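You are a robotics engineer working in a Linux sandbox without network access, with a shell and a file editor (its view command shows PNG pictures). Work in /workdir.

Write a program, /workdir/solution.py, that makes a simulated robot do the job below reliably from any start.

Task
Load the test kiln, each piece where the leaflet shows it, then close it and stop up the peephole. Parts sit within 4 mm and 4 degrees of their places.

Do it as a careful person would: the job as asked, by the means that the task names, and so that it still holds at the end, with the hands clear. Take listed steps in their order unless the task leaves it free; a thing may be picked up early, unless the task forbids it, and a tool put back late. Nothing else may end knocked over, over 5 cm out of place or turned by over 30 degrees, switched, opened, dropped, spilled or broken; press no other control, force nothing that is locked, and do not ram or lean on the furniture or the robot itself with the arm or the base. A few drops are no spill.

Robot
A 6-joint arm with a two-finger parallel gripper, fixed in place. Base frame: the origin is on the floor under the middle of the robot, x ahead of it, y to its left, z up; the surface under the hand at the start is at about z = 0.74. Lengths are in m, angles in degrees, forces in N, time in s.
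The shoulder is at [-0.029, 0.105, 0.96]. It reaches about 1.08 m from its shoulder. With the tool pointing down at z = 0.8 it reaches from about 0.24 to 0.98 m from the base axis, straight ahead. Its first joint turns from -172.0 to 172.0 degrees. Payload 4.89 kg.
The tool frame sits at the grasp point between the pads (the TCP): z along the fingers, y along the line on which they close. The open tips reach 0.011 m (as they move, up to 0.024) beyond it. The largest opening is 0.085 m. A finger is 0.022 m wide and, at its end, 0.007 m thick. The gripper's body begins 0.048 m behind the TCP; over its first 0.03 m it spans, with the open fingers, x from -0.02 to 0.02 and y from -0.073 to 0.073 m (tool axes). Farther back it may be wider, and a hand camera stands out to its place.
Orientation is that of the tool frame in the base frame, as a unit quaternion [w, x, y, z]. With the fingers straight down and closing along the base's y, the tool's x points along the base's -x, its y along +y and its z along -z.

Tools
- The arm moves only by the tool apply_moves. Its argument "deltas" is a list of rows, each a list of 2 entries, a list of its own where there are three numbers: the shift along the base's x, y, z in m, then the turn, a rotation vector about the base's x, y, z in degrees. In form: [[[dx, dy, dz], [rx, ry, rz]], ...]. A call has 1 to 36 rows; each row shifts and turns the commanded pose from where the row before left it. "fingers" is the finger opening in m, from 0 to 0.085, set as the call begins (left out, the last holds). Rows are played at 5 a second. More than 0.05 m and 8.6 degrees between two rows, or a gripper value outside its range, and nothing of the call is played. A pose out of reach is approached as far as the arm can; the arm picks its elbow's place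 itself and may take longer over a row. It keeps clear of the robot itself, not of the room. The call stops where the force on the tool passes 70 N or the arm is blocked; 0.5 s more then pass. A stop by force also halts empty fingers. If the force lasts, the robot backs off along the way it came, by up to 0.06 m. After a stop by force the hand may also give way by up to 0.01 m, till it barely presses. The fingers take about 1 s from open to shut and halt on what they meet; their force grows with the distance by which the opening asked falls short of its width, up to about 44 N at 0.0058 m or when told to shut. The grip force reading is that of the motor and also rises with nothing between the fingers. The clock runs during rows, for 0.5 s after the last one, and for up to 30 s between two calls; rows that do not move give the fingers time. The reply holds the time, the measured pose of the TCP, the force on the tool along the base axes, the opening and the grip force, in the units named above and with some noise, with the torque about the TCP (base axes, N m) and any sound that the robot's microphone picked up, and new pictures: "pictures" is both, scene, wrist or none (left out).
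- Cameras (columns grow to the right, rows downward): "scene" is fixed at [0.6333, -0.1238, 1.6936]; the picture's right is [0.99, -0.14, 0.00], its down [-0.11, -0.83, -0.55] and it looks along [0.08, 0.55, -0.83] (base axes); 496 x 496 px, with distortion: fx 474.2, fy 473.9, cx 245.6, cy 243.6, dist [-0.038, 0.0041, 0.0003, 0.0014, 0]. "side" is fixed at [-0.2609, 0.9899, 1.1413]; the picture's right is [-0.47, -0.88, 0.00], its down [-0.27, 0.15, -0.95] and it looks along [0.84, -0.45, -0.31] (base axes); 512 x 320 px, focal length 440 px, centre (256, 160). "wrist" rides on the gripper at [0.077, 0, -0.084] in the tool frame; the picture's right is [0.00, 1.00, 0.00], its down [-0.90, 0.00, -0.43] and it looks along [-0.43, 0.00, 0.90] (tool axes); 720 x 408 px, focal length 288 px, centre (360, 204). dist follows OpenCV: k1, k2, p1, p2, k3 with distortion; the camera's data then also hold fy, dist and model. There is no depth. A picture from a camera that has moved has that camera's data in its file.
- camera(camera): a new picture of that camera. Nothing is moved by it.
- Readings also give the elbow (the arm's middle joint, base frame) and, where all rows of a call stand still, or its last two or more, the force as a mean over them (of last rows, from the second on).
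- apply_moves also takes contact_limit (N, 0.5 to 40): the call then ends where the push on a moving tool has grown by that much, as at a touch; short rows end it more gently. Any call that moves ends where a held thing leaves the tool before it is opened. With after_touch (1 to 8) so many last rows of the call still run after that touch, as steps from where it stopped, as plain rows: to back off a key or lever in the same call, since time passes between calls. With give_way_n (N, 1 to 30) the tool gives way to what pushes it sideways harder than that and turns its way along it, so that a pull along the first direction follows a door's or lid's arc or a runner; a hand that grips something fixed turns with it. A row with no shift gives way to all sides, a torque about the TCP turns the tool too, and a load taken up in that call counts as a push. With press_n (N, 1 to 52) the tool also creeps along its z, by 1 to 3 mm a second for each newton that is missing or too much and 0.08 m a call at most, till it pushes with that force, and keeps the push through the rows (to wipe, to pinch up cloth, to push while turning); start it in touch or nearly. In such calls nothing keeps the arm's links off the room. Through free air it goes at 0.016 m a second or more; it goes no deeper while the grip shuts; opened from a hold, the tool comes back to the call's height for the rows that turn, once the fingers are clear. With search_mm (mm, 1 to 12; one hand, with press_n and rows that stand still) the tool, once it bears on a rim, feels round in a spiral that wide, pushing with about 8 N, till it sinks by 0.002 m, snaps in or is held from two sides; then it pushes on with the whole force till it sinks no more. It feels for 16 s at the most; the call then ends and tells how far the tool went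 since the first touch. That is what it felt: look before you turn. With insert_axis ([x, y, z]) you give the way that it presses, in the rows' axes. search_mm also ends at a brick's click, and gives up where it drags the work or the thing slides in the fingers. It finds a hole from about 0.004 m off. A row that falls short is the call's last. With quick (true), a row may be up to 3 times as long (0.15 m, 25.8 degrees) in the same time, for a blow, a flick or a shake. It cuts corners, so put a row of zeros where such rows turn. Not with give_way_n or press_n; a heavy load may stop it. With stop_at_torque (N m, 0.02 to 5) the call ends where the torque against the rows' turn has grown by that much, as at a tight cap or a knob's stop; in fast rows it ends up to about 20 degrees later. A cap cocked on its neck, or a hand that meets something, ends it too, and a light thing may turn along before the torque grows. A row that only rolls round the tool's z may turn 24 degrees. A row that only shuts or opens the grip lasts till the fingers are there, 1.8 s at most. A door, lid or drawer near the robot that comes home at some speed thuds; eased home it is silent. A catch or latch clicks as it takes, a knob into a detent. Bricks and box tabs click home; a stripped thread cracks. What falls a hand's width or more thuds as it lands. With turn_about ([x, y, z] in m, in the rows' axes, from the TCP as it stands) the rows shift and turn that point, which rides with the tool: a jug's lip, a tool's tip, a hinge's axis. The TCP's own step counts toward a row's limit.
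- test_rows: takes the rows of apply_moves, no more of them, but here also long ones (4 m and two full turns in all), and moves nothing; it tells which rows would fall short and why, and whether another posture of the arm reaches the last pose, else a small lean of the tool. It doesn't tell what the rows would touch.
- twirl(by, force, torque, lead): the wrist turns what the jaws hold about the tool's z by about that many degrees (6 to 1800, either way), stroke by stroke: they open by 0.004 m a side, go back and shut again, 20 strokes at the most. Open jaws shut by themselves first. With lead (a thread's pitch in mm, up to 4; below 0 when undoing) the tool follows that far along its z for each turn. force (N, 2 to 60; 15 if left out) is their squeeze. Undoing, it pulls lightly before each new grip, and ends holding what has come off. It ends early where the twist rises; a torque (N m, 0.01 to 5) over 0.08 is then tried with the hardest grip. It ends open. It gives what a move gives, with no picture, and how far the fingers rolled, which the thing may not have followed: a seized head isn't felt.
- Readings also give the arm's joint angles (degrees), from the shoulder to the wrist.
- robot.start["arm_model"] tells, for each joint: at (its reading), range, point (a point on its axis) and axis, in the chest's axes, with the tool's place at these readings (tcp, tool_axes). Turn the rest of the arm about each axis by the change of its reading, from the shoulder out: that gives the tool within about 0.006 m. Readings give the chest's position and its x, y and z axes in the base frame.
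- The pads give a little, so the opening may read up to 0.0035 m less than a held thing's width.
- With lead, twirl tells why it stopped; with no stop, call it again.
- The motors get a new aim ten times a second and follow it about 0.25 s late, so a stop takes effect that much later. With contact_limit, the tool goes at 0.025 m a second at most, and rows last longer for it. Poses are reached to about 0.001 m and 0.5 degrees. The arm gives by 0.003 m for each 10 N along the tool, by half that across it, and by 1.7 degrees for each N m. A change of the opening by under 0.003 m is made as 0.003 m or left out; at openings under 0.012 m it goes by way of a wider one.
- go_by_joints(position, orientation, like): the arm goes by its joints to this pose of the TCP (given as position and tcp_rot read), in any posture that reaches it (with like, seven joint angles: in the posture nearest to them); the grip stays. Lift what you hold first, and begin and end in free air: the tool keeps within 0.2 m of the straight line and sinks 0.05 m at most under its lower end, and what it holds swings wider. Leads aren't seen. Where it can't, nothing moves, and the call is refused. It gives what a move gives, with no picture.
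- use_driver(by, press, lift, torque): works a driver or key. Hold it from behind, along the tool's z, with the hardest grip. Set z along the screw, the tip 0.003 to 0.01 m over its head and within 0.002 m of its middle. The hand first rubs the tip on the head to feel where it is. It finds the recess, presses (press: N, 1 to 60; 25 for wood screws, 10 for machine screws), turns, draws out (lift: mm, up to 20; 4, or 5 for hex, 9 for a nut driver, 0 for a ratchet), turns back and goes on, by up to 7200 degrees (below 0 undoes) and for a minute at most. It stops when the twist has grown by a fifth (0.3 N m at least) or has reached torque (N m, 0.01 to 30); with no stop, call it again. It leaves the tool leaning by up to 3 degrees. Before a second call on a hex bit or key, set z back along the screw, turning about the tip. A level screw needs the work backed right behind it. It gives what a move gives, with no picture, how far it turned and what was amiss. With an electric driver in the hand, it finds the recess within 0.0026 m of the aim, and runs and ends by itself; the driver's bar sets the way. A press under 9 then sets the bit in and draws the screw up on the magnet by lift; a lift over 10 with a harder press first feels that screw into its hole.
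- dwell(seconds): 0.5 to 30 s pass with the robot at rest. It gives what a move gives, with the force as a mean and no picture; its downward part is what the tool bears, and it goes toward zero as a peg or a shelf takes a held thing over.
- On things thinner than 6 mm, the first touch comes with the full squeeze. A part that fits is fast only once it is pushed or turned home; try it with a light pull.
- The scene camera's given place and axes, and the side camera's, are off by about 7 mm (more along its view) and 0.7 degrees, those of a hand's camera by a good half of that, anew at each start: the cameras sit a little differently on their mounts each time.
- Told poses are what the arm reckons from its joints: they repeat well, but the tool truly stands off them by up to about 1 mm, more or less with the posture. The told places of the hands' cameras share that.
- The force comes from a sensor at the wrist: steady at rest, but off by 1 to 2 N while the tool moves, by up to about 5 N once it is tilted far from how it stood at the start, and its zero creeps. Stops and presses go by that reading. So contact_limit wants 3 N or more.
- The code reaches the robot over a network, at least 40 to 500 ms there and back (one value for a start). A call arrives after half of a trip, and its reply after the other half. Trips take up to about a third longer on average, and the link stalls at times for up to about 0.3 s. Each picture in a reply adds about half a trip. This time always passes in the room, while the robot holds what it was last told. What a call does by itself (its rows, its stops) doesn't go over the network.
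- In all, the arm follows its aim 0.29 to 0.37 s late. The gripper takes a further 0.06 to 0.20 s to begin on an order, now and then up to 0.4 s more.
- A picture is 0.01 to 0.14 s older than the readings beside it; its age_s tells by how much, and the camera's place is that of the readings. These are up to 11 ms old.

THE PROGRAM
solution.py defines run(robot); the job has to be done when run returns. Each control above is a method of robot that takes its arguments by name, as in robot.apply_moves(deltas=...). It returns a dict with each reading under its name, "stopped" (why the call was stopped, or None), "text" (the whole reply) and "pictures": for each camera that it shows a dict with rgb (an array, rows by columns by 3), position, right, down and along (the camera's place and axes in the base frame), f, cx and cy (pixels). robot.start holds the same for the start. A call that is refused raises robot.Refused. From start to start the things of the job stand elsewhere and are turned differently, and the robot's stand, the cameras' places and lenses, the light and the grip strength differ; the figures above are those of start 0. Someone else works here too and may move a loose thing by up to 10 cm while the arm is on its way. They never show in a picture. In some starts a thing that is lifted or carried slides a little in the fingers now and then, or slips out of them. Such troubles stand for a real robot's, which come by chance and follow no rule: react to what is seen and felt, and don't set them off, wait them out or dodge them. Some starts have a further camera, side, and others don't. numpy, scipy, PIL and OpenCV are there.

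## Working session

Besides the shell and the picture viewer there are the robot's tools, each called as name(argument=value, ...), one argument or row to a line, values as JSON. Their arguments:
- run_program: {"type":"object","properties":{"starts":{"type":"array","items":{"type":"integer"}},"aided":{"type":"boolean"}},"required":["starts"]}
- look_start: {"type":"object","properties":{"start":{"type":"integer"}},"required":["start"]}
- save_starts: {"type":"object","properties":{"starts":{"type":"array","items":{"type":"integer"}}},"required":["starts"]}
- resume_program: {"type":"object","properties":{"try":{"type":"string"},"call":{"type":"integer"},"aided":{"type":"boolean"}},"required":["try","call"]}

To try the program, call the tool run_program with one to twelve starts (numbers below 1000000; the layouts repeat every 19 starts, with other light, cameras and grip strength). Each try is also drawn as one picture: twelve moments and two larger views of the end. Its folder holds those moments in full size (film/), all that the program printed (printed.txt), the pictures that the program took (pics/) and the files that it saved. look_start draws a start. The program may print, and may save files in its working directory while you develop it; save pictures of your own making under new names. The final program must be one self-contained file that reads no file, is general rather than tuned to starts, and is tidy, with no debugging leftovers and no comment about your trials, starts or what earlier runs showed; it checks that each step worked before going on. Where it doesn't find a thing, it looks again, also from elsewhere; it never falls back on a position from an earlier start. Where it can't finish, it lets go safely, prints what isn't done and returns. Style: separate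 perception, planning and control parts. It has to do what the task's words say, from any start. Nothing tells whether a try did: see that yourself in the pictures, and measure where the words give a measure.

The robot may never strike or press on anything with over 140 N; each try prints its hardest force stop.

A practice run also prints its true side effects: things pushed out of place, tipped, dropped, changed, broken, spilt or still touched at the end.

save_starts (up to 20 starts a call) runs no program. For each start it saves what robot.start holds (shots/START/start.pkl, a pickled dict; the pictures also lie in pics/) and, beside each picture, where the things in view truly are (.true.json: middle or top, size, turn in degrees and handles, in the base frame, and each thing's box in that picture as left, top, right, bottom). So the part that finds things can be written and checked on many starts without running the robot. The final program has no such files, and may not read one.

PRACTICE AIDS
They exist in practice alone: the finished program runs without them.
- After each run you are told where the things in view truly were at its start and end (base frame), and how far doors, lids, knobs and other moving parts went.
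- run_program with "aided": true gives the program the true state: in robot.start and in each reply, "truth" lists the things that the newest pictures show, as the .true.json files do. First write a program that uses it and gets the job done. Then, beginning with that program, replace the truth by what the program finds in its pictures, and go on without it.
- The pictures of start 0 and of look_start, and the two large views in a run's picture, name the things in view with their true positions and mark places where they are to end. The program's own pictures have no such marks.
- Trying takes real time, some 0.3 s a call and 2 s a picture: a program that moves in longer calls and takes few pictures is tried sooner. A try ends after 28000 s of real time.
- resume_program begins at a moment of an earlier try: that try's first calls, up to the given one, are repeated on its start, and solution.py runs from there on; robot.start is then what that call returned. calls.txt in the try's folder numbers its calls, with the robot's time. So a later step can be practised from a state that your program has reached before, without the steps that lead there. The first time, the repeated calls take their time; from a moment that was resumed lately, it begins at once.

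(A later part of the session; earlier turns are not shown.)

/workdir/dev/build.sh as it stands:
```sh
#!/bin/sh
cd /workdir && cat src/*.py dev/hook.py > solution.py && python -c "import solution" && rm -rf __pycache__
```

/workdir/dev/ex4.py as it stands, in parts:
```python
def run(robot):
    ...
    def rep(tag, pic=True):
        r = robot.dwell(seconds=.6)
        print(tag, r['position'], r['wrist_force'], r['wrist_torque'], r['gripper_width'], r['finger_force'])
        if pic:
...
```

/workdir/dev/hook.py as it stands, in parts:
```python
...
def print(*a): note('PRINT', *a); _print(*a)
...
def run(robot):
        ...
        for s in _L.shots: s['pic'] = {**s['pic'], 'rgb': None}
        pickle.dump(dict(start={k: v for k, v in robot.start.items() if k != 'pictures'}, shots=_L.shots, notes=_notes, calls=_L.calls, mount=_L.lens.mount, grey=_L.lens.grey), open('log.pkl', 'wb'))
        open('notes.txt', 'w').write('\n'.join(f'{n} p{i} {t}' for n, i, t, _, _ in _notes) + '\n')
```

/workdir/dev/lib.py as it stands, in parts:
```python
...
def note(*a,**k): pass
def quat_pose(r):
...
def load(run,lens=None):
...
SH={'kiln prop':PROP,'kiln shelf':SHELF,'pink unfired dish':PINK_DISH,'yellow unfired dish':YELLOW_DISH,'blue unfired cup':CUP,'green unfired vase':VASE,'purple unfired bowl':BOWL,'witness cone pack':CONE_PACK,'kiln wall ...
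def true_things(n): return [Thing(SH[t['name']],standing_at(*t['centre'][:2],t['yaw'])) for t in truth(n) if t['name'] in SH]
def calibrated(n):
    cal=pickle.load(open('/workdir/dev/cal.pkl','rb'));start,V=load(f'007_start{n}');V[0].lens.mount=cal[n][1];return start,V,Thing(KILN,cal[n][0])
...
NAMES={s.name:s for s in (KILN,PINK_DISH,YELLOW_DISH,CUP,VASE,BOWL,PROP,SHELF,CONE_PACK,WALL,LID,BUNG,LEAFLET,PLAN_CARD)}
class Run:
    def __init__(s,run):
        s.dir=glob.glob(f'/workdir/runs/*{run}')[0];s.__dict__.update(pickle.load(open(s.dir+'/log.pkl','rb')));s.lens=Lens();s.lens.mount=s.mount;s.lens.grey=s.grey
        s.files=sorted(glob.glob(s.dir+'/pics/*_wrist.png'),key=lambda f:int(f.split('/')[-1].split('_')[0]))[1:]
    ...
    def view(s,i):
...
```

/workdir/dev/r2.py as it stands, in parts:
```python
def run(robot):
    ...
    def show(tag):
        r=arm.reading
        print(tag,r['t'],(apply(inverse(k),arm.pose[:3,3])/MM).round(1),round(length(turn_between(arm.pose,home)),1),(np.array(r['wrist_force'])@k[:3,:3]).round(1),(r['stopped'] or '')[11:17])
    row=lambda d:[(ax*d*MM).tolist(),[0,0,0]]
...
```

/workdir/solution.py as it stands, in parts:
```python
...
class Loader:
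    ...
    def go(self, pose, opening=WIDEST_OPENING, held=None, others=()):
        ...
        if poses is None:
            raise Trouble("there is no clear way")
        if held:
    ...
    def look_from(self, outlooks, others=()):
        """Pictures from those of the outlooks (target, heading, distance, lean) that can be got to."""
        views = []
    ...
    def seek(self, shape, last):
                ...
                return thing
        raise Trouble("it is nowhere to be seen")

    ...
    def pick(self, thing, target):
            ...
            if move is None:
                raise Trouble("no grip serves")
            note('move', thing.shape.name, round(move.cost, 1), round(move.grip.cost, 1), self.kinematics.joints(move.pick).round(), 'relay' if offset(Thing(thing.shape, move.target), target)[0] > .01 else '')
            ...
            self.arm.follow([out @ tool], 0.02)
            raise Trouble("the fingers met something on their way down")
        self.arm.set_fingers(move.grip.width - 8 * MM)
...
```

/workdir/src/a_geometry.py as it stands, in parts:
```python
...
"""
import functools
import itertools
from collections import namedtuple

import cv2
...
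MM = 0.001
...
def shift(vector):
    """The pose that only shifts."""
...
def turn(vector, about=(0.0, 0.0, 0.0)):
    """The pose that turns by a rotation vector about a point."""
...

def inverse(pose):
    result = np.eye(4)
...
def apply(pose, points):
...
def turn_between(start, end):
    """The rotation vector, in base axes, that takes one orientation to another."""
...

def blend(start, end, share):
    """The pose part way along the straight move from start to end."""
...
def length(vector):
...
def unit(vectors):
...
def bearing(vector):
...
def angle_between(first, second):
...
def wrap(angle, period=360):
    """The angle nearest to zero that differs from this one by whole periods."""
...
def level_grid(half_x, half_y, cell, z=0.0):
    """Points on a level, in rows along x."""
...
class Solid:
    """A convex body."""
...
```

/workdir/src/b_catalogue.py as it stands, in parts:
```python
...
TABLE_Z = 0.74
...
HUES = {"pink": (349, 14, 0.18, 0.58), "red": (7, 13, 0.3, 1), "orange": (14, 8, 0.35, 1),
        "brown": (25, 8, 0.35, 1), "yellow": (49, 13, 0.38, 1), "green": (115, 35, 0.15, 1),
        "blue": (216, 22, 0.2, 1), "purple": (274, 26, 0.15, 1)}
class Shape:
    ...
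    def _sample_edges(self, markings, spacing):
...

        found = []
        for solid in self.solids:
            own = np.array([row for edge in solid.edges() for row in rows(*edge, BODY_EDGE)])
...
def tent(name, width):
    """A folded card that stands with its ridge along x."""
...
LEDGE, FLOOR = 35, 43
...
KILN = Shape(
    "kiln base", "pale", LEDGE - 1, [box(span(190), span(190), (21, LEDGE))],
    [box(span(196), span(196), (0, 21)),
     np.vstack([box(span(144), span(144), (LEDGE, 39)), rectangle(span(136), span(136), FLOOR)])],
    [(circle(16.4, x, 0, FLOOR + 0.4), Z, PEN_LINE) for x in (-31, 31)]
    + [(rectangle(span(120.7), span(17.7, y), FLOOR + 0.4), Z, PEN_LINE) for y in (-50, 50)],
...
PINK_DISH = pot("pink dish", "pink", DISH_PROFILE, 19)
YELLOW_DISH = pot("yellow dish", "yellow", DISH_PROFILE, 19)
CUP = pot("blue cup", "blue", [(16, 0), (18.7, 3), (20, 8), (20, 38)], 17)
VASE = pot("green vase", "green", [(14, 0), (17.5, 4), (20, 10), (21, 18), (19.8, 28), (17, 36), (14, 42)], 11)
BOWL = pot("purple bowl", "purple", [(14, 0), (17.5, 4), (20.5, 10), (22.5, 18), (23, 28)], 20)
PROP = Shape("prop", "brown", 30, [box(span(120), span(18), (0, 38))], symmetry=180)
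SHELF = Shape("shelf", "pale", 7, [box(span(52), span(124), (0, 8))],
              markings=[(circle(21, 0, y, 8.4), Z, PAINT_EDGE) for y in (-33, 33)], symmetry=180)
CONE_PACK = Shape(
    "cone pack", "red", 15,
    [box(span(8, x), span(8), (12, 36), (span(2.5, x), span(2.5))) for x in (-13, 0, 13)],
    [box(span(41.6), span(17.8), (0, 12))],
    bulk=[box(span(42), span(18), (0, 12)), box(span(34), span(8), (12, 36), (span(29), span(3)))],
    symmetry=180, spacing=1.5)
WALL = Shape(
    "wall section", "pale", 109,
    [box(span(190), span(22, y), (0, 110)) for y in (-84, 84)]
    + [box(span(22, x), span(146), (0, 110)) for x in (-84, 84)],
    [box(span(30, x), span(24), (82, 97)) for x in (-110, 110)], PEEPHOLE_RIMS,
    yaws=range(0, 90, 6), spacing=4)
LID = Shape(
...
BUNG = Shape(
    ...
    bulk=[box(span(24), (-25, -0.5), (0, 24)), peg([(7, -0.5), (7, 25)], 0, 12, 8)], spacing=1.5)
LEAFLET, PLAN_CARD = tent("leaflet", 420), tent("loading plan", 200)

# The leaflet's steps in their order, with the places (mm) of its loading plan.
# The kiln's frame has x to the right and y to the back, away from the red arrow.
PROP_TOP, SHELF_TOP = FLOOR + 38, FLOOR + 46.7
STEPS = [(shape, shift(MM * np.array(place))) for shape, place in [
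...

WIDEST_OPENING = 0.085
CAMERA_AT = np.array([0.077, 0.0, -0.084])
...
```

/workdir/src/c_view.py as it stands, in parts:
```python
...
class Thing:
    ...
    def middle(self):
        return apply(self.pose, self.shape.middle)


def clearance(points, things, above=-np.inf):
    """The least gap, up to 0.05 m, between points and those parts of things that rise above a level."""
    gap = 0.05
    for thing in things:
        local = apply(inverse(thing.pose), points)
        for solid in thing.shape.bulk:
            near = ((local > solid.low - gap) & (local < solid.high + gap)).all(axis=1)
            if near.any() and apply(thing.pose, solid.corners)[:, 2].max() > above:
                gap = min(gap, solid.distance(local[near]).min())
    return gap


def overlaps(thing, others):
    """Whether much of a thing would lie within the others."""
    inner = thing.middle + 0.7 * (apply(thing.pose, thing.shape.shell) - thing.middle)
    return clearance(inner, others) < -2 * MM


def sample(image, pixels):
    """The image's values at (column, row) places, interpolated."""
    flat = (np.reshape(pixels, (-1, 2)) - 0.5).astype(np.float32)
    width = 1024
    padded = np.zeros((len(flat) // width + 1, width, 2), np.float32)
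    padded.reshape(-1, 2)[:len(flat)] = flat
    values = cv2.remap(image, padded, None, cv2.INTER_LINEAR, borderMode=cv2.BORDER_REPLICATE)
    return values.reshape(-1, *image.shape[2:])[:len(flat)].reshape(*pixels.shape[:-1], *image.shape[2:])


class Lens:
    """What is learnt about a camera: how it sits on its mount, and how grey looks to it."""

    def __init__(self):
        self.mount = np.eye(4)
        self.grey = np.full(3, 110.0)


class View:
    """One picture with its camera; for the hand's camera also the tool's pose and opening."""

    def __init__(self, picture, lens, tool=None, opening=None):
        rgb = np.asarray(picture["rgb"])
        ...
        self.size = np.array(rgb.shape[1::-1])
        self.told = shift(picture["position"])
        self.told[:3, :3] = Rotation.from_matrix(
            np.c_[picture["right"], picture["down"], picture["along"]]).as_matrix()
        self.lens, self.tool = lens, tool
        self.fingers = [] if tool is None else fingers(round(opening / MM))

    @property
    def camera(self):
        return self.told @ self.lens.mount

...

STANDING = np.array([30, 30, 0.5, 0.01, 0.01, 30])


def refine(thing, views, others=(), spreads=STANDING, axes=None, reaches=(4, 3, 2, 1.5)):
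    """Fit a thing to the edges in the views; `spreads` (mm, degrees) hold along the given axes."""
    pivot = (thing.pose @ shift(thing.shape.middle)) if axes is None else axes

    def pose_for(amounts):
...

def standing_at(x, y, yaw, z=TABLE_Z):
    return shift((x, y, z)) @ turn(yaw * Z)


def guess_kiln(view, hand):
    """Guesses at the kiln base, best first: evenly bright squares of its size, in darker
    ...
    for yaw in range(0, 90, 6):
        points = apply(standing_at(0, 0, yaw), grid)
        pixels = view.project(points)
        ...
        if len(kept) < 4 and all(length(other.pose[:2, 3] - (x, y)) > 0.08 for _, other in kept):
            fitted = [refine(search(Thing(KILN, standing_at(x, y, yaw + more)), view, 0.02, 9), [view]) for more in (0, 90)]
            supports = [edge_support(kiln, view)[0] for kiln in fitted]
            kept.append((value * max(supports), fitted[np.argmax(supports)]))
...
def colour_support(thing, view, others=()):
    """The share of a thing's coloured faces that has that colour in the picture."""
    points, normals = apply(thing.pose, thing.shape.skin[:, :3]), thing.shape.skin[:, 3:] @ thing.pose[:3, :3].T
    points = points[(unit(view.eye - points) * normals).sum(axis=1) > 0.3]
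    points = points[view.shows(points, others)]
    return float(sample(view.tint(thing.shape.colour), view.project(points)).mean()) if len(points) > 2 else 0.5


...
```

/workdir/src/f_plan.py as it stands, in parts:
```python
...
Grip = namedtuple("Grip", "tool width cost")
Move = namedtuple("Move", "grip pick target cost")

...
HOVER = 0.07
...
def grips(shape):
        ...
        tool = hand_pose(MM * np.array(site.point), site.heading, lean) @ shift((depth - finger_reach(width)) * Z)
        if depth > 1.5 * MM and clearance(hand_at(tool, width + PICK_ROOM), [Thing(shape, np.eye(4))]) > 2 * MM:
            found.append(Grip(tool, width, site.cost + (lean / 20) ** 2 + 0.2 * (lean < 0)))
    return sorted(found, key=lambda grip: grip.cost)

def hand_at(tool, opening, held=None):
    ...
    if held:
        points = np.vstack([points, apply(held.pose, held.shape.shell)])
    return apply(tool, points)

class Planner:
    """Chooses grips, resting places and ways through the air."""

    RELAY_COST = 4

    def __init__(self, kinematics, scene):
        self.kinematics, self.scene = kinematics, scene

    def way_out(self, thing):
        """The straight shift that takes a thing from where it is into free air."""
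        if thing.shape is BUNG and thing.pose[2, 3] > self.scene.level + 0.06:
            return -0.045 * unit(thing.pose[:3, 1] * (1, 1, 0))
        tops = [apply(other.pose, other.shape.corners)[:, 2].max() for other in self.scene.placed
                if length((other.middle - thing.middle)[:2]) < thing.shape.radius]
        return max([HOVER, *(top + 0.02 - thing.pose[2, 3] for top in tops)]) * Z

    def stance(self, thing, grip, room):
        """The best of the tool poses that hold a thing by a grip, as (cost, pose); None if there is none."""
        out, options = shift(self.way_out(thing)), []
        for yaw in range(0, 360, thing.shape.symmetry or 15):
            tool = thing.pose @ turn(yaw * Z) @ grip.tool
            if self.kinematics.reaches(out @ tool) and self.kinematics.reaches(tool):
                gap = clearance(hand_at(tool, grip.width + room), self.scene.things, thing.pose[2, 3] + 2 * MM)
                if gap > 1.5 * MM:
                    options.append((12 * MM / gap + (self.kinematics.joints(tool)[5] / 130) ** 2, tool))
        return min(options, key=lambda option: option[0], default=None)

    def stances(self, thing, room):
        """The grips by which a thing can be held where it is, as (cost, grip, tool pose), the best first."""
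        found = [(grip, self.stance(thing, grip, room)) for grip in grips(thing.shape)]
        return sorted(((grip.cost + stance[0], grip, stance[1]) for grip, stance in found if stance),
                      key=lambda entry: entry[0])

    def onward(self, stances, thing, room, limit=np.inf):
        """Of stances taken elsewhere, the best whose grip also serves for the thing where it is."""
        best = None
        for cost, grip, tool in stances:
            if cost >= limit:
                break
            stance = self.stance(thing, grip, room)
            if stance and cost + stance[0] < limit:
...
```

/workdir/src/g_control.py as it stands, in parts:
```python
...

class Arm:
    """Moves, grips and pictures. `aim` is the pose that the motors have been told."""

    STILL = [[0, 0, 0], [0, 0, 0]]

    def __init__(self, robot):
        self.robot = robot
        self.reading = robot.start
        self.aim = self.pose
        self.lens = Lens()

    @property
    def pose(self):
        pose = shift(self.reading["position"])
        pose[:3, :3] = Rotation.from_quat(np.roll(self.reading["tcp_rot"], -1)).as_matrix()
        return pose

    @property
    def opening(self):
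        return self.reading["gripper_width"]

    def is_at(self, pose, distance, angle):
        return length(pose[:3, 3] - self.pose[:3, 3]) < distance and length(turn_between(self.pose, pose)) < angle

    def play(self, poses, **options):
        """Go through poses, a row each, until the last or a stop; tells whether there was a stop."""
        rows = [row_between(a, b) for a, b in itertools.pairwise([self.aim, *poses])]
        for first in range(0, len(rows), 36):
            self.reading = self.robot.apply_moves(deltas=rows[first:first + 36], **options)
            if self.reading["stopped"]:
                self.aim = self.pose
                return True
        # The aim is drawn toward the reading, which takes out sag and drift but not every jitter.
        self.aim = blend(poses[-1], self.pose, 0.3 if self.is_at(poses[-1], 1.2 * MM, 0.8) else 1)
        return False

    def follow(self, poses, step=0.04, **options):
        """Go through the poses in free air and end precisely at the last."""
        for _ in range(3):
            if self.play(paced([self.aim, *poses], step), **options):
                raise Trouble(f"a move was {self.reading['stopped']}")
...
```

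```bash
cd /workdir
cat > dev/t10.py <<'E'
exec(open('/workdir/dev/lib.py').read())
for run in sys.argv[1:]:
    R=Run(run);first=None;out=[]
    for j,n in enumerate(R.notes):
        if n[2].startswith('grip'): first='next'
        if n[2].startswith('in hand'):
            v=R.view(n[1]);t=Thing(NAMES[n[3][0]],n[3][1])
            if first=='next': first=Thing(t.shape,inverse(v.tool)@t.pose);v0=v;continue
            old=Thing(t.shape,v.tool@first.pose);o0=Outline(Thing(t.shape,v0.tool@first.pose),v0);o1=Outline(Thing(t.shape,v0.tool@first.pose),v0);o1.view=v
            a,ca=o0.match(2);b,cb=o1.match(2);w=ca*(np.abs(a)<1.5)
            same=(w*cb*np.exp(-.5*((a-b)/.6)**2)).sum()/(w*ca).sum()
            d,ang=offset(t,old.pose)
            out.append(f'{t.shape.name[:6]:6s} p{n[1]} d{d/MM:.1f} a{ang:.1f} L {likeness(old,[v]):.2f}>{likeness(t,[v]):.2f} same {same:.2f}')
    print(run);print('\n'.join('  |  '.join(out[i:i+3]) for i in range(0,len(out),3)))
E
export OMP_NUM_THREADS=1; python dev/t10.py 010_start{0,1,2,3,4,6,7,8}
```

```text
010_start0
pink d p13 d0.4 a0.2 L 0.62>0.75 same 0.77  |  yellow p17 d0.4 a0.8 L 0.70>0.72 same 0.78  |  prop   p21 d1.9 a0.2 L 0.11>0.91 same 0.81
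prop   p25 d1.3 a0.7 L 0.20>0.64 same 0.77  |  shelf  p29 d0.7 a0.2 L 0.60>0.88 same 0.91  |  shelf  p33 d0.8 a0.3 L 0.56>0.79 same 0.78
green  p37 d0.3 a0.3 L 0.61>0.70 same 0.87  |  green  p41 d0.4 a0.2 L 0.62>0.69 same 0.94  |  blue c p45 d0.4 a0.6 L 0.59>0.71 same 0.74
cone p p49 d1.2 a0.1 L 0.29>0.78 same 0.74  |  purple p53 d0.9 a0.4 L 0.46>0.50 same 0.83  |  wall s p57 d0.3 a0.4 L 0.27>0.32 same 0.25
010_start1
pink d p16 d0.3 a0.4 L 0.69>0.79 same 0.79  |  yellow p20 d0.2 a0.8 L 0.71>0.75 same 0.84  |  prop   p24 d1.2 a0.3 L 0.84>0.92 same 0.80
prop   p28 d1.9 a0.2 L 0.08>0.92 same 0.72  |  shelf  p32 d0.3 a0.1 L 0.81>0.87 same 0.90  |  shelf  p36 d0.9 a0.5 L 0.74>0.82 same 0.80
green  p40 d0.7 a0.1 L 0.61>0.67 same 0.86  |  blue c p44 d0.4 a0.6 L 0.59>0.76 same 0.77  |  cone p p54 d0.9 a0.3 L 0.43>0.73 same 0.77
purple p58 d0.4 a1.3 L 0.47>0.58 same 0.67  |  wall s p62 d0.7 a0.4 L 0.28>0.69 same 0.44  |  lid    p66 d0.4 a0.1 L 0.64>0.78 same 0.84
bung   p70 d1.3 a0.9 L 0.48>0.73 same 0.62  |  bung   p74 d1.0 a1.0 L 0.35>0.79 same 0.84
010_start2
pink d p13 d1.2 a0.7 L 0.31>0.71 same 0.74  |  yellow p17 d0.9 a1.7 L 0.44>0.70 same 0.79  |  prop   p21 d2.2 a0.2 L 0.28>0.90 same 0.75
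prop   p25 d1.9 a0.4 L 0.20>0.87 same 0.70  |  shelf  p29 d0.6 a0.3 L 0.55>0.88 same 0.84  |  shelf  p33 d0.3 a0.1 L 0.79>0.84 same 0.84
green  p37 d1.2 a0.6 L 0.33>0.72 same 0.87  |  blue c p41 d1.4 a0.2 L 0.33>0.78 same 0.79  |  cone p p45 d1.7 a1.2 L 0.30>0.80 same 0.35
purple p49 d0.6 a0.6 L 0.50>0.57 same 0.71  |  wall s p53 d1.0 a0.5 L 0.49>0.73 same 0.29  |  lid    p57 d0.3 a0.2 L 0.70>0.78 same 0.83
bung   p61 d0.8 a1.0 L 0.40>0.82 same 0.57  |  bung   p62 d1.0 a1.2 L 0.31>0.83 same 0.57
010_start3
pink d p13 d0.6 a0.4 L 0.63>0.78 same 0.80  |  yellow p17 d0.4 a1.4 L 0.61>0.74 same 0.75  |  prop   p21 d1.8 a0.1 L 0.18>0.92 same 0.67
prop   p25 d1.9 a0.2 L 0.16>0.91 same 0.86  |  shelf  p29 d1.4 a0.9 L 0.68>0.77 same 0.82  |  shelf  p33 d0.5 a0.2 L 0.64>0.84 same 0.85
green  p37 d0.8 a0.2 L 0.46>0.75 same 0.92  |  blue c p41 d1.2 a0.3 L 0.60>0.83 same 0.78  |  cone p p45 d0.7 a0.8 L 0.72>0.74 same 0.82
purple p49 d0.8 a0.2 L 0.48>0.59 same 0.83  |  wall s p53 d1.3 a0.5 L 0.37>0.78 same 0.27  |  wall s p57 d1.1 a1.0 L 0.17>0.83 same 0.44
lid    p61 d0.2 a0.2 L 0.69>0.82 same 0.85  |  bung   p65 d4.5 a1.4 L 0.67>0.79 same 0.70  |  bung   p66 d0.6 a1.1 L 0.68>0.82 same 0.69
bung   p67 d1.0 a1.3 L 0.67>0.81 same 0.70  |  bung   p74 d0.3 a0.8 L 0.62>0.78 same 0.59  |  bung   p75 d0.3 a1.0 L 0.63>0.78 same 0.59
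bung   p76 d0.5 a0.9 L 0.63>0.78 same 0.59
010_start4
pink d p13 d0.4 a0.1 L 0.68>0.75 same 0.72  |  yellow p17 d1.5 a1.2 L 0.39>0.71 same 0.62  |  prop   p21 d1.6 a0.4 L 0.31>0.89 same 0.74
prop   p25 d1.9 a0.5 L 0.30>0.90 same 0.78  |  shelf  p29 d0.6 a0.3 L 0.78>0.85 same 0.80  |  shelf  p33 d1.9 a0.7 L 0.27>0.82 same 0.16
green  p37 d0.6 a0.0 L 0.50>0.71 same 0.88  |  blue c p41 d0.6 a0.6 L 0.55>0.74 same 0.77  |  cone p p45 d1.5 a1.0 L 0.31>0.74 same 0.73
purple p49 d2.1 a0.6 L 0.41>0.55 same 0.62  |  wall s p53 d1.1 a0.4 L 0.25>0.81 same 0.35  |  lid    p57 d0.3 a0.1 L 0.68>0.74 same 0.79
bung   p61 d0.8 a0.7 L 0.62>0.86 same 0.70
010_start6
pink d p13 d0.4 a1.1 L 0.72>0.81 same 0.84  |  yellow p17 d0.9 a1.4 L 0.49>0.75 same 0.72  |  prop   p21 d1.5 a0.1 L 0.51>0.92 same 0.70
prop   p25 d1.3 a0.3 L 0.50>0.94 same 0.75  |  shelf  p29 d0.7 a0.1 L 0.53>0.89 same 0.90  |  shelf  p33 d0.4 a0.2 L 0.75>0.86 same 0.83
green  p37 d1.6 a0.6 L 0.59>0.61 same 0.85  |  blue c p41 d1.3 a0.2 L 0.34>0.79 same 0.76  |  cone p p45 d1.1 a0.6 L 0.41>0.78 same 0.89
purple p49 d0.4 a0.1 L 0.54>0.63 same 0.81  |  wall s p53 d1.7 a0.6 L 0.19>0.86 same 0.36  |  lid    p57 d0.5 a0.2 L 0.55>0.78 same 0.70
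bung   p61 d2.7 a1.5 L 0.67>0.66 same 0.83
010_start7
pink d p16 d5.3 a0.4 L 0.19>0.73 same 0.15  |  yellow p20 d0.6 a1.4 L 0.47>0.74 same 0.66  |  prop   p24 d2.0 a0.2 L 0.07>0.90 same 0.79
prop   p28 d1.2 a1.5 L 0.09>0.52 same 0.74  |  shelf  p36 d0.4 a0.2 L 0.80>0.87 same 0.84  |  shelf  p40 d1.6 a0.3 L 0.28>0.81 same 0.78
green  p44 d0.9 a0.7 L 0.31>0.65 same 0.28  |  blue c p48 d0.3 a0.2 L 0.68>0.77 same 0.79  |  cone p p52 d2.3 a0.7 L 0.33>0.67 same 0.64
purple p56 d0.5 a0.2 L 0.53>0.63 same 0.80  |  wall s p60 d3.4 a0.7 L 0.09>0.70 same 0.25  |  lid    p64 d3.2 a2.5 L 0.18>0.74 same 0.14
lid    p65 d3.6 a5.7 L 0.16>0.41 same 0.12  |  lid    p66 d6.1 a9.7 L 0.16>0.41 same 0.09  |  lid    p78 d0.2 a0.7 L 0.39>0.42 same 0.82
bung   p82 d2.6 a1.3 L 0.54>0.79 same 0.10  |  bung   p83 d3.5 a1.5 L 0.33>0.82 same 0.07
010_start8
pink d p13 d0.6 a0.2 L 0.72>0.73 same 0.74  |  yellow p17 d0.3 a0.8 L 0.63>0.71 same 0.76  |  prop   p21 d0.5 a0.1 L 0.50>0.93 same 0.86
prop   p25 d1.9 a0.3 L 0.24>0.92 same 0.79  |  shelf  p29 d0.3 a0.1 L 0.83>0.88 same 0.91  |  shelf  p33 d0.3 a0.1 L 0.77>0.86 same 0.91
green  p37 d0.9 a0.4 L 0.41>0.70 same 0.86  |  blue c p41 d1.2 a0.3 L 0.44>0.78 same 0.76  |  cone p p45 d0.9 a0.4 L 0.33>0.79 same 0.83
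purple p49 d0.7 a0.1 L 0.57>0.65 same 0.73  |  wall s p53 d1.0 a0.6 L 0.18>0.65 same 0.14  |  wall s p57 d2.7 a0.9 L 0.11>0.71 same 0.31
lid    p61 d0.5 a0.2 L 0.62>0.84 same 0.80  |  bung   p65 d1.4 a1.5 L 0.17>0.83 same 0.66  |  bung   p66 d1.0 a1.7 L 0.31>0.82 same 0.65
bung   p67 d0.9 a1.8 L 0.28>0.83 same 0.68
```

```bash
cd /workdir && python - <<'E'
exec(open('/workdir/dev/lib.py').read())
R=Run('010_start2')
for c in R.calls:
    if c[1]=='camera': print({k:v for k,v in c[3].items()});break
print(R.shots[12]['pic'])
for i in range(10,34):
    v=R.view(i);c=inverse(v.tool)@v.told;print(i,(c[:3,3]/MM).round(1),Rotation.from_matrix(c[:3,:3]).as_euler('xyz',degrees=True).round(2),R.shots[i]['pic'].get('age_s'))
E
```

```text
{'stopped': None, 'text': 'taken', 'taken': ''}
{'position': array([0.4802, 0.4101, 0.8519]), 'right': array([-0.3911,  0.9204,  0.002 ]), 'down': array([0.8302, 0.3518, 0.4325]), 'along': array([ 0.3973,  0.1708, -0.9016]), 'f': 287.6, 'cx': 360.0, 'cy': 204.0, 'age_s': 0.079, 'rgb': None}
10 [ 76.7  -0.7 -84.3] [-2.552e+01 -3.000e-02  9.006e+01] 0.071
11 [ 76.2  -0.6 -84.3] [-2.550e+01 -1.000e-02  9.006e+01] 0.078
12 [ 76.1  -0.7 -84.4] [-2.549e+01  3.000e-02  9.005e+01] 0.079
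13 [ 76.8  -0.9 -83.4] [-2.563e+01 -3.000e-02  9.009e+01] 0.076
14 [ 76.5  -0.7 -84.3] [-25.62   0.    90.09] 0.083
15 [ 76.1  -0.6 -84.3] [-2.555e+01  5.000e-02  9.001e+01] 0.1
16 [ 76.   -0.9 -84.3] [-2.555e+01  5.000e-02  8.999e+01] 0.098
17 [ 76.    0.1 -84.1] [-2.560e+01  4.000e-02  9.003e+01] 0.096
18 [ 76.    0.4 -84.1] [-2.552e+01  5.000e-02  9.002e+01] 0.086
19 [ 77.3   0.2 -84.3] [-2.538e+01 -9.000e-02  9.012e+01] 0.073
20 [ 77.8  -0.1 -84. ] [-25.42  -0.11  90.02] 0.082
21 [ 75.9   0.5 -84.3] [-2.549e+01  3.000e-02  9.010e+01] 0.096
22 [ 76.    0.5 -84.4] [-2.547e+01  5.000e-02  9.003e+01] 0.091
23 [ 77.6  -0.3 -84.1] [-2.554e+01 -4.000e-02  9.011e+01] 0.094
24 [ 77.4  -0.7 -84.1] [-2.547e+01 -5.000e-02  9.001e+01] 0.077
25 [ 76.    0.4 -84.2] [-25.5    0.15  90.09] 0.071
26 [ 76.1   0.2 -84.2] [-2.556e+01  9.000e-02  9.019e+01] 0.091
27 [ 76.9  -0.7 -84.4] [-25.48  -0.14  90.12] 0.092
28 [ 77.1  -0.8 -84.3] [-25.5   -0.12  90.08] 0.095
29 [ 76.5  -1.1 -84. ] [-2.557e+01  1.000e-02  9.013e+01] 0.079
30 [ 76.4  -0.7 -84.3] [-2.551e+01 -1.000e-02  9.012e+01] 0.089
31 [ 76.9  -0.8 -84.2] [-25.47  -0.12  90.04] 0.086
32 [ 76.4  -0.7 -84.4] [-25.45  -0.1   90.04] 0.078
33 [ 76.4  -0.8 -84. ] [-25.54  -0.1   90.07] 0.073
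```

```bash
cd /workdir && python - <<'E'
exec(open('/workdir/dev/lib.py').read())
for run in ('010_start2','010_start3','010_start4','010_start7'):
    R=Run(run);A=[];b=[];P=[]
    for s in R.shots:
        T=quat_pose(s['r']);A.append(np.c_[T[:3,:3],np.eye(3)]);b.append(s['pic']['position']-T[:3,3]);P.append(T[:3,3])
    x=np.linalg.lstsq(np.vstack(A),np.hstack(b),rcond=None)[0];res=(np.vstack(A)@x-np.hstack(b)).reshape(-1,3)
    print(run,(x/MM).round(2),(res.std(0)/MM).round(2),(np.abs(res).max(0)/MM).round(2))
    st=R.start;print({k:st[k] for k in ('position','chest position')})
import json
for n in (2,3,4,7):
    st=pickle.load(open(f'shots/{n}/start.pkl','rb'));T=quat_pose(st);print(n,(apply(inverse(T),st['pictures']['wrist']['position'])/MM).round(1))
E
```

```text
010_start2 [ 7.680e+01  3.000e-02 -8.433e+01  7.800e-01 -3.200e-01 -1.600e-01] [0.17 0.2  0.17] [0.4  0.49 0.81]
{'position': [0.5603, -0.0173, 1.0611], 'chest position': [-0.0001, 0.0001, 0.9601]}
010_start3 [ 7.678e+01  2.000e-02 -8.475e+01  2.600e-01  8.900e-01 -5.700e-01] [0.21 0.18 0.18] [0.72 0.45 0.45]
{'position': [0.5036, 0.17, 1.1009], 'chest position': [-0.0, 0.0, 0.96]}
010_start4 [ 7.685e+01 -2.000e-02 -8.442e+01 -7.200e-01  5.100e-01 -2.300e-01] [0.21 0.22 0.21] [0.53 0.84 0.64]
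{'position': [0.5589, 0.15, 1.0265], 'chest position': [0.0, 0.0001, 0.9599]}
010_start7 [ 7.680e+01  6.000e-02 -8.446e+01  2.600e-01  8.100e-01 -2.600e-01] [0.15 0.18 0.2 ] [0.44 0.42 0.5 ]
{'position': [0.2949, 0.4453, 1.0793], 'chest position': [-0.0001, -0.0, 0.9599]}
2 [ 75.9  -0.2 -84.3]
3 [ 76.6   1.2 -84.1]
4 [ 77.2   0.6 -84.3]
7 [ 76.6   0.6 -84.2]
```

```bash
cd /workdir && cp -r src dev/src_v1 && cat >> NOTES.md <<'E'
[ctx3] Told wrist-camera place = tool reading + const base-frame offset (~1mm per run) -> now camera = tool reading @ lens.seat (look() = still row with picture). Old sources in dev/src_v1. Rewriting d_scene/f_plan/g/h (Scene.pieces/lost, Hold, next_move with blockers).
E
python - <<'E'
import re
def sub(f,a,b):
    s=open(f).read();assert s.count(a)==1,(f,a,s.count(a));open(f,'w').write(s.replace(a,b))
sub('src/a_geometry.py','''import functools
import itertools
from collections import namedtuple
''','''import copy
import functools
import itertools
from collections import Counter, namedtuple
''')
sub('src/a_geometry.py','''def inverse(pose):''','''def standing_at(x, y, z, yaw):
    return shift((x, y, z)) @ turn(yaw * Z)


def inverse(pose):''')
s=open('src/b_catalogue.py').read()
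a=s.index("# The leaflet's steps in their order");b=s.index("WIDEST_OPENING")
s=s[:a]+'''

class Step:
    """A step of the leaflet: a piece and its place (mm) in the kiln's frame.

    That frame has x to the right and y to the back, away from the red arrow. A piece that goes
    in snugly has an `engagement` (mm); one that `covers` others shuts them off from the hand.
    `slack` is the distance (mm) and the turn that are let pass, as the camera measures them.
    """

    def __init__(self, shape, place, engagement=0, covers=False, slack=(2.4, 2.4)):
        self.shape, self.place = shape, shift(MM * np.array(place))
        self.engagement, self.covers = engagement * MM, covers
        self.slack = np.array(slack) * (MM, 1)


PROP_TOP, SHELF_TOP, LID_SEAT = FLOOR + 38, FLOOR + 46.7, LEDGE + 103
WALL_STEP = Step(WALL, (0, 0, LEDGE), engagement=8, covers=True)
STEPS = [Step(PINK_DISH, (-31, 0, FLOOR)), Step(YELLOW_DISH, (31, 0, FLOOR)),
         Step(PROP, (0, 50.5, FLOOR)), Step(PROP, (0, -50.5, FLOOR)),
         Step(SHELF, (-35, 0, PROP_TOP), covers=True), Step(SHELF, (35, 0, PROP_TOP)),
         Step(VASE, (35, 33, SHELF_TOP)), Step(CUP, (-35, 33, SHELF_TOP)),
         Step(CONE_PACK, (35, -33, SHELF_TOP)), Step(BOWL, (-35, -33, SHELF_TOP)),
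         WALL_STEP, Step(LID, (0, 0, LID_SEAT), engagement=7, covers=True),
         Step(BUNG, (36, -95, LEDGE + 62), engagement=25, slack=(3.2, 5))]

'''+s[b:]
s=s.replace('"loading plan", 200)\n\n\n\nclass','"loading plan", 200)\n\n\nclass')
open('src/b_catalogue.py','w').write(s)

f='src/c_view.py'
sub(f,'''        return apply(self.pose, self.shape.middle)

''','''        return apply(self.pose, self.shape.middle)

    @property
    def corners(self):
        return apply(self.pose, self.shape.corners)

    @property
    def shell(self):
        return apply(self.pose, self.shape.shell)

    @property
    def bottom(self):
        return self.corners[:, 2].min()

    @property
    def top(self):
        return self.corners[:, 2].max()

    def moved(self, change):
        return Thing(self.shape, change @ self.pose)


def aligned(thing, pose):
    """The same thing, described by the one of its like poses that lies nearest to this pose."""
    ahead = thing.pose[:3, :3].T @ pose[:3, :2]
    yaw = bearing((ahead[0, 0] + ahead[1, 1], ahead[1, 0] - ahead[0, 1]))
    if thing.shape.symmetry:
        yaw -= wrap(yaw, thing.shape.symmetry)
    return Thing(thing.shape, thing.pose @ turn(yaw * Z))


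def offset(thing, pose):
    """How far a thing is from a pose: the distance of its middle, and the turn."""
    return np.array([length(thing.middle - apply(pose, thing.shape.middle)),
                     length(turn_between(aligned(thing, pose).pose, pose))])

''')
sub(f,'''0.7 * (apply(thing.pose, thing.shape.shell) - thing.middle)''','''0.7 * (thing.shell - thing.middle)''')
sub(f,'''class Lens:
    """What is learnt about a camera: how it sits on its mount, and how grey looks to it."""

    def __init__(self):
        self.mount = np.eye(4)
''','''class Lens:
    """A camera: its told seat on what carries it, how it truly sits there, and how grey looks to it."""

    def __init__(self, picture, carrier=np.eye(4)):
        told = shift(picture["position"])
        told[:3, :3] = Rotation.from_matrix(
            np.c_[picture["right"], picture["down"], picture["along"]]).as_matrix()
        self.seat = inverse(carrier) @ told
        self.mount = np.eye(4)
''')
sub(f,'''        self.told = shift(picture["position"])
        self.told[:3, :3] = Rotation.from_matrix(
            np.c_[picture["right"], picture["down"], picture["along"]]).as_matrix()
        self.lens, self.tool = lens, tool
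        self.fingers = [] if tool is None else fingers(round(opening / MM))
''','''        self.lens, self.tool = lens, tool
        self.fingers = [] if opening is None else fingers(round(opening / MM))
''')
sub(f,'lens, tool=None, opening=None','lens, tool=np.eye(4), opening=None')
sub(f,'return self.told @ self.lens.mount','return self.tool @ self.lens.seat @ self.lens.mount')
sub(f,'''STANDING = np.array([30, 30, 0.5, 0.01, 0.01, 30])


def refine(thing, views, others=(), spreads=STANDING, axes=None, reaches=(4, 3, 2, 1.5)):
    """Fit a thing to the edges in the views; `spreads` (mm, degrees) hold along the given axes."""
    pivot = (thing.pose @ shift(thing.shape.middle)) if axes is None else axes
''','''# How far a fit may stray along and about each axis (mm, degrees).
STANDING = np.array([30, 30, 0.5, 0.01, 0.01, 30])
PERCHED = np.array([10, 10, 6, 6, 6, 10])
IN_FINGERS = np.array([6, 1, 4, 1, 8, 1])


def refine(thing, views, others=(), spreads=STANDING, axes=None, reaches=(4, 3, 2, 1.5)):
    """Fit a thing to the edges in the views; the spreads hold along the given axes, else the base's."""
    pivot = shift(thing.middle) if axes is None else axes
''')
sub(f,'''def standing_at(x, y, yaw, z=TABLE_Z):
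    return shift((x, y, z)) @ turn(yaw * Z)


''','')
sub(f,'apply(standing_at(0, 0, yaw), grid)','apply(standing_at(0, 0, TABLE_Z, yaw), grid)')
sub(f,'''            fitted = [refine(search(Thing(KILN, standing_at(x, y, yaw + more)), view, 0.02, 9), [view]) for more in (0, 90)]
''','''            rough = [Thing(KILN, standing_at(x, y, TABLE_Z, yaw + more)) for more in (0, 90)]
            fitted = [refine(search(kiln, view, 0.02, 9), [view]) for kiln in rough]
''')
sub(f,'''    """The share of a thing's coloured faces that has that colour in the picture."""
    points, normals = apply(thing.pose, thing.shape.skin[:, :3]), thing.shape.skin[:, 3:] @ thing.pose[:3, :3].T
    points = points[(unit(view.eye - points) * normals).sum(axis=1) > 0.3]
    points = points[view.shows(points, others)]
    return float(sample(view.tint(thing.shape.colour), view.project(points)).mean()) if len(points) > 2 else 0.5
''','''    """The share of a thing's coloured faces that shows that colour, less the share around it."""
    shape, tint = thing.shape, view.tint(thing.shape.colour)
    points, normals = apply(thing.pose, shape.skin[:, :3]), shape.skin[:, 3:] @ thing.pose[:3, :3].T
    points = points[(unit(view.eye - points) * normals).sum(axis=1) > 0.3]
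    points = points[view.shows(points, others)]
    if len(points) < 3:
        return 0.5
    inside = sample(tint, view.project(points)).mean()
    if shape.colour not in HUES:
        return float(inside)
    pixels = view.project(thing.corners).clip(-5e3, 5e3)
    body = cv2.fillConvexPoly(np.zeros(tint.shape, np.uint8), cv2.convexHull(np.int32(pixels)), 1)
    ring = cv2.dilate(body, np.ones((19, 19))) > cv2.dilate(body, np.ones((7, 7)))
    return float(max(0, inside - tint[ring].sum() / max(ring.sum(), 1)))
''')
E
cat > src/d_scene.py <<'E'


LIKELY, CLEARLY_BETTER = 0.5, 0.12


def likeliest(things, views, others):
    """The thing that the views bear out best, with its likeness; a later one has to be clearly better."""
    best, best_score = None, -1.0
    for thing in things:
        score = likeness(thing, views, others)
        if score > best_score + CLEARLY_BETTER:
            best, best_score = thing, score
    return best, best_score


class Scene:
    """What is believed to stand where. `lost` has the last known poses of pieces that have gone."""

    def __init__(self, kiln):
        self.kiln, self.table = kiln, None
        self.cards, self.pieces, self.lost = [], [], []

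    @property
    def things(self):
        return [self.kiln, *self.cards, *self.pieces]

    @property
    def level(self):
        return self.kiln.pose[2, 3]

    @property
    def missing(self):
        """The shapes that are not accounted for, the large ones first."""
        wanted = Counter(step.shape for step in STEPS) - Counter(piece.shape for piece in self.pieces)
        return sorted(wanted.elements(), key=lambda shape: -shape.radius)

    def without(self, piece):
        scene = copy.copy(self)
        scene.pieces = [other for other in self.pieces if other is not piece]
        return scene

    def replace(self, piece, seen):
        """Believe a piece to be as it was seen or, with None, to be lost."""
        self.pieces = self.without(piece).pieces
        if seen:
            self.pieces.append(seen)
        else:
            self.lost.append(piece)

    def target(self, step):
        """Where a step's piece belongs; the lid and the bung go by the wall section as it sits."""
        wall = step.shape in (LID, BUNG) and self.placed(WALL_STEP)
        return (wall.pose @ inverse(WALL_STEP.place) if wall else self.kiln.pose) @ step.place

    def placed(self, step):
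        """The piece that sits in a step's place, or None."""
        target = self.target(step)
        return next((piece for piece in self.pieces
                     if piece.shape is step.shape and (offset(piece, target) < step.slack).all()), None)

    def open_steps(self):
        return [step for step in STEPS if not self.placed(step)]

    def piece_for(self, step):
        """The nearest piece that would do for a step and has no place yet, or None."""
        taken = [self.placed(other) for other in STEPS]
        free = [piece for piece in self.pieces if piece.shape is step.shape and piece not in taken]
        return min(free, key=lambda piece: offset(piece, self.target(step))[0], default=None)

    def take_stock(self, views):
        """The first look round: the pieces, the cards, and the part of the table known to be there."""
        self.find_missing(views)
        for shape in (LEAFLET, PLAN_CARD):
            found = find(shape, views, next(self.areas(shape)), self.things)
            self.cards += [card for score, card in found[:1] if score > 0.8 * LIKELY]
        corners = np.vstack([thing.corners for thing in (self.kiln, *self.pieces)]) * (1, 1, 0)
        self.table = Solid(np.vstack([corners, corners + 2 * Z]))

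    def areas(self, shape):
        """Where a shape may stand, as (frame, half width, half depth): the table, then on other things."""
        yield self.kiln.pose, 0.75, 0.5
        levels = {FLOOR * MM} | {step.place[2, 3] for step in STEPS if step.shape is shape}
        for level in sorted(levels):
            yield shift(level * Z) @ self.kiln.pose, 0.14, 0.14
        for piece in self.pieces:
            deck = DECKS.get(piece.shape)
            if deck:
                yield (standing_at(*piece.middle[:2], piece.bottom + deck * MM, 0),
                       piece.shape.radius, piece.shape.radius)

    def find_missing(self, views):
        for shape in self.missing:
            best, best_score = None, LIKELY
            for area in self.areas(shape):
                for score, thing in find(shape, views, area, self.things)[:1]:
                    if score > 0.4 * LIKELY:
                        perched = refine(thing, views, self.things, PERCHED, reaches=(8, 6, 4, 3, 2, 1.5))
                        thing, score = likeliest([thing, perched], views, self.things)
                    if score > best_score:
                        best, best_score = thing, score
                if best_score > LIKELY + CLEARLY_BETTER:
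                    break
            note('found', shape.name, round(best_score, 2), best and apply(inverse(self.kiln.pose), best.middle).round(3), best and round(angle_between(best.pose[:3, 2], Z)), thing=best)
            self.pieces += [best] if best else []

    def review(self, views):
        """Look over the pieces that the views show well; a belief gives way to clear evidence only."""
        for piece in list(self.pieces):
            others = self.without(piece).things
            if sum(Outline(piece, view, others, most=100).share for view in views) > 0.9:
                shifted = settle(piece, views, others)
                seen, score = likeliest([piece, shifted, refine(shifted, views, others, PERCHED)], views, others)
                if seen is not piece or score < 0.55: note('review', piece.shape.name, round(likeness(piece, views, others), 2), round(score, 2), offset(seen, piece.pose).round(4), thing=seen)
                self.replace(piece, seen if score > 0.6 * LIKELY else None)

    def sight(self, piece, views):
        """Measure a piece anew near its believed pose; gives it as it is seen, or None."""
        others = self.without(piece).things
        fit = settle(piece, views, others)
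        fits = [fit, refine(fit, views, others, PERCHED)] if len(views) > 1 else [fit]
        seen, score = likeliest(fits, views, others)
        note('sight', piece.shape.name, round(score, 2), offset(seen, piece.pose).round(4), thing=seen)
        seen = seen if score > LIKELY else None
        self.replace(piece, seen)
        return seen


class Hold:
    """A piece in the fingers, posed in the tool frame and followed there by the hand's camera."""

    def __init__(self, thing, width):
        self.thing, self.width = thing, width
        self.seen = None

    def watch(self, view, others):
        """Follow any slide since the last picture; the first picture only tells how the piece looks."""
        before = (self.seen or self.thing).moved(view.tool)
        guesses = [before]
        if self.seen:
            twisted = search(before, view, 0, 15, others, plane=view.tool)
            guesses += [search(guess, view, 14 * MM, 15, others, plane=view.tool @ turn(90 * X))
                        for guess in (before, twisted)]
        fits = [refine(guess, [view], others, IN_FINGERS, view.tool) for guess in guesses]
        best, score = likeliest([before, *fits] if self.seen else fits, [view], others)
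        seen = best.moved(inverse(view.tool))
        note('hold', seen.shape.name, round(likeness(before, [view], others), 2), round(score, 2), *(() if best is before else (((seen.middle - (self.seen or self.thing).middle) / MM).round(1), turn_between((self.seen or self.thing).pose, seen.pose).round(1), 'SLID' if self.seen else '')), thing=best)
        if self.seen is None:
            self.seen = seen
        elif score > 0.8 * LIKELY:
            self.thing, self.seen = self.thing.moved(seen.pose @ inverse(self.seen.pose)), seen
E
python - <<'E'
def sub(f,a,b):
    s=open(f).read();assert s.count(a)==1,(f,a,s.count(a));open(f,'w').write(s.replace(a,b))
sub('/workdir/src/b_catalogue.py','''tent("loading plan", 200)
''','''tent("loading plan", 200)
DECKS = {PROP: 38, SHELF: 8.7, WALL: 110, LID: 25}  # the heights (mm) at which they can bear a piece
''')
f='/workdir/src/f_plan.py'
s=open(f).read()
a=s.index('class Planner:')
s=s[:a]+'''class Planner:
    """Chooses what to move next, and the grips, resting places and ways through the air for it.

    `shunned` lists tool poses at which something has gone wrong; others are preferred to them.
    """

    RELAY_COST = 4

    def __init__(self, kinematics, scene, shunned=()):
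        self.kinematics, self.scene, self.shunned = kinematics, scene, list(shunned)

    def without(self, piece):
        return Planner(self.kinematics, self.scene.without(piece), self.shunned)

    def next_move(self, piece, target=None, waiting=()):
        """The move that brings a piece toward its target (None: aside), or else one that clears its way."""
        planner = self.without(piece)
        ends = [piece] if target is None else [piece, Thing(piece.shape, target)]
        blockers = [other for end in ends for other in planner.in_the_way(end)]
        if not blockers:
            move = planner.move(piece, target)
            if move:
                return move._replace(piece=piece)
            near = [other for other in planner.scene.pieces
                    if min(length(other.middle - end.middle) for end in ends) < other.shape.radius + 0.2]
            blockers = (other for other in near if planner.without(other).move(piece, target))
        moves = (self.next_move(other, None, [*waiting, piece]) for other in blockers if other not in waiting)
        return next(filter(None, moves), None)

    def way_out(self, thing):
        """The straight shift that takes a thing from where it is into free air."""
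        if thing.shape is BUNG and (offset(thing, self.scene.target(STEPS[-1])) < (0.025, 20)).all():
            return -0.045 * unit(thing.pose[:3, 1] * (1, 1, 0))
        tops = [other.top for other in self.scene.pieces
                if clearance(thing.shell * (1, 1, 0) + (other.bottom + 0.008) * Z, [other]) < 0.03]
        return max([HOVER, *(top + 0.02 - thing.bottom for top in tops)]) * Z

    def in_the_way(self, thing):
        """The pieces that a thing would run into on its way out."""
        way = self.way_out(thing)
        swept = np.vstack([thing.shell + share * way for share in np.linspace(0.1, 1, 16)])
        return [other for other in self.scene.pieces
                if (thing.shape, other.shape) != (BUNG, WALL) and clearance(swept, [other]) < -2.5 * MM]

    def stance(self, thing, grip, room, out):
        """The best of the tool poses that hold a thing by a grip, as (cost, pose); None if there is none."""
        options = []
        for yaw in range(0, 360, thing.shape.symmetry or 15):
            tool = thing.pose @ turn(yaw * Z) @ grip.tool
            if self.kinematics.reaches(out @ tool) and self.kinematics.reaches(tool):
                gap = clearance(hand_at(tool, grip.width + room), self.scene.things, thing.bottom + 2 * MM)
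                if gap > 1.5 * MM:
                    roll = self.kinematics.joints(tool)[5]
                    failures = sum(is_near(tool, other, 0.01, 25) for other in self.shunned)
                    options.append((12 * MM / gap + (roll / 130) ** 2 + 2 * failures, tool))
        return min(options, key=lambda option: option[0], default=None)

    def stances(self, thing, room):
        """The grips by which a thing can be held where it is, as (cost, grip, tool pose), the best first."""
        out = shift(self.way_out(thing))
        found = [(grip, self.stance(thing, grip, room, out)) for grip in grips(thing.shape)]
        return sorted(((grip.cost + stance[0], grip, stance[1]) for grip, stance in found if stance),
                      key=lambda entry: entry[0])

    def onward(self, stances, thing, room, limit=np.inf):
        """Of stances taken elsewhere, the best whose grip also serves for the thing where it is."""
        best, out = None, shift(self.way_out(thing))
        for cost, grip, tool in stances:
            if cost >= limit:
                break
            stance = self.stance(thing, grip, room, out)
            if stance and cost + stance[0] < limit:
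                limit = cost + stance[0]
                best = Move(grip, tool, stance[1] @ inverse(grip.tool), limit)
        return best

    def move(self, thing, target):
        """How to bring a thing to its target or, where that is better, first to a rest on the table."""
        picks = self.stances(thing, PICK_ROOM)
        if target is None:
            return self.aside(thing, picks)
        best = self.onward(picks, Thing(thing.shape, target), PLACE_ROOM)
        if not picks or (best and best.cost < picks[0][0] + self.RELAY_COST):
            return best
        places = self.stances(Thing(thing.shape, target), PLACE_ROOM)
        for cost, rest in self.rests(thing) if places else ():
            limit = (best.cost if best else np.inf) - cost - self.RELAY_COST
            first = self.onward(picks, rest, PICK_ROOM, limit - places[0][0])
            second = first and self.onward(places, rest, PICK_ROOM, limit - first.cost)
            if second:
                best = first._replace(cost=first.cost + second.cost + cost + self.RELAY_COST)
        return best

    def aside(self, thing, stances):
        """The best move to a rest on the table from one of these stances, or None."""
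        best = None
        for cost, rest in self.rests(thing) if stances else ():
            move = self.onward(stances, rest, PICK_ROOM, (best.cost if best else np.inf) - cost)
            best = move._replace(cost=move.cost + cost) if move else best
        return best

    def rests(self, thing):
        """Free places on the table for a thing, as (cost, thing), the near and roomy ones first."""
        shape, found = thing.shape, []
        for point in apply(self.scene.kiln.pose, level_grid(0.55, 0.25, 0.05)).reshape(-1, 3):
            distance = length((point - thing.middle)[:2])
            if distance > 0.5 or self.scene.table.distance(point) > -0.7 * shape.radius:
                continue
            for yaw in range(0, shape.symmetry or 1, 30):
                rest = Thing(shape, standing_at(*point, bearing(thing.pose[:, 0]) + yaw))
                gap = clearance(rest.shell, self.scene.things)
                if gap > 0.03:
                    found.append((6 * distance + abs(wrap(yaw)) / 180 + 80 * (0.05 - gap), rest))
        return sorted(found, key=lambda entry: entry[0])

    def route(self, start, end, opening, held=None):
        """Tool poses from start to end that are in reach and clear, no higher than need be; or None."""
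        things = [*self.scene.things, *self.scene.lost]

        def gap(tool):
            points = hand_at(tool, opening, held)
            return min(clearance(points, things), points[:, 2].min() - self.scene.level)

        enough = min(0.025, gap(start) - MM, gap(end) - MM)
        best, best_gap = None, min(4 * MM, enough)
        for rise, tuck in sorted(itertools.product((0, 0.04, 0.08, 0.13, 0.2), (0, 0.03, 0.08, 0.16)), key=sum):
            level = max(start[2, 3], end[2, 3]) + rise
            poses = self.kinematics.flight(start, end, level, tuck)
            least = min(map(gap, poses)) if poses else -1
            if least >= enough:
                return poses
            if least > best_gap:
                best, best_gap = poses, least
        return best

    def outlook(self, target, heading, distance, lean=0):
        """A pose in reach and in free air from which the camera shows the target, or None."""
        things = [*self.scene.things, *self.scene.lost]
        for more_lean, more_turn in itertools.product((0, 8, -8, 16, 24, 32), (0, -25, 25)):
            pose = viewpoint(target, heading + more_turn, lean + more_lean, distance)
            if self.kinematics.reaches(pose) and clearance(hand_at(pose, WIDEST_OPENING), things) > 0.03:
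                return pose
        return None
'''
open(f,'w').write(s)
sub(f,'Move = namedtuple("Move", "grip pick target cost")','Move = namedtuple("Move", "grip pick target cost piece", defaults=[None])')
sub(f,'''        if depth > 1.5 * MM and clearance(hand_at(tool, width + PICK_ROOM), [Thing(shape, np.eye(4))]) > 2 * MM:
            found.append(Grip(tool, width, site.cost + (lean / 20) ** 2 + 0.2 * (lean < 0)))
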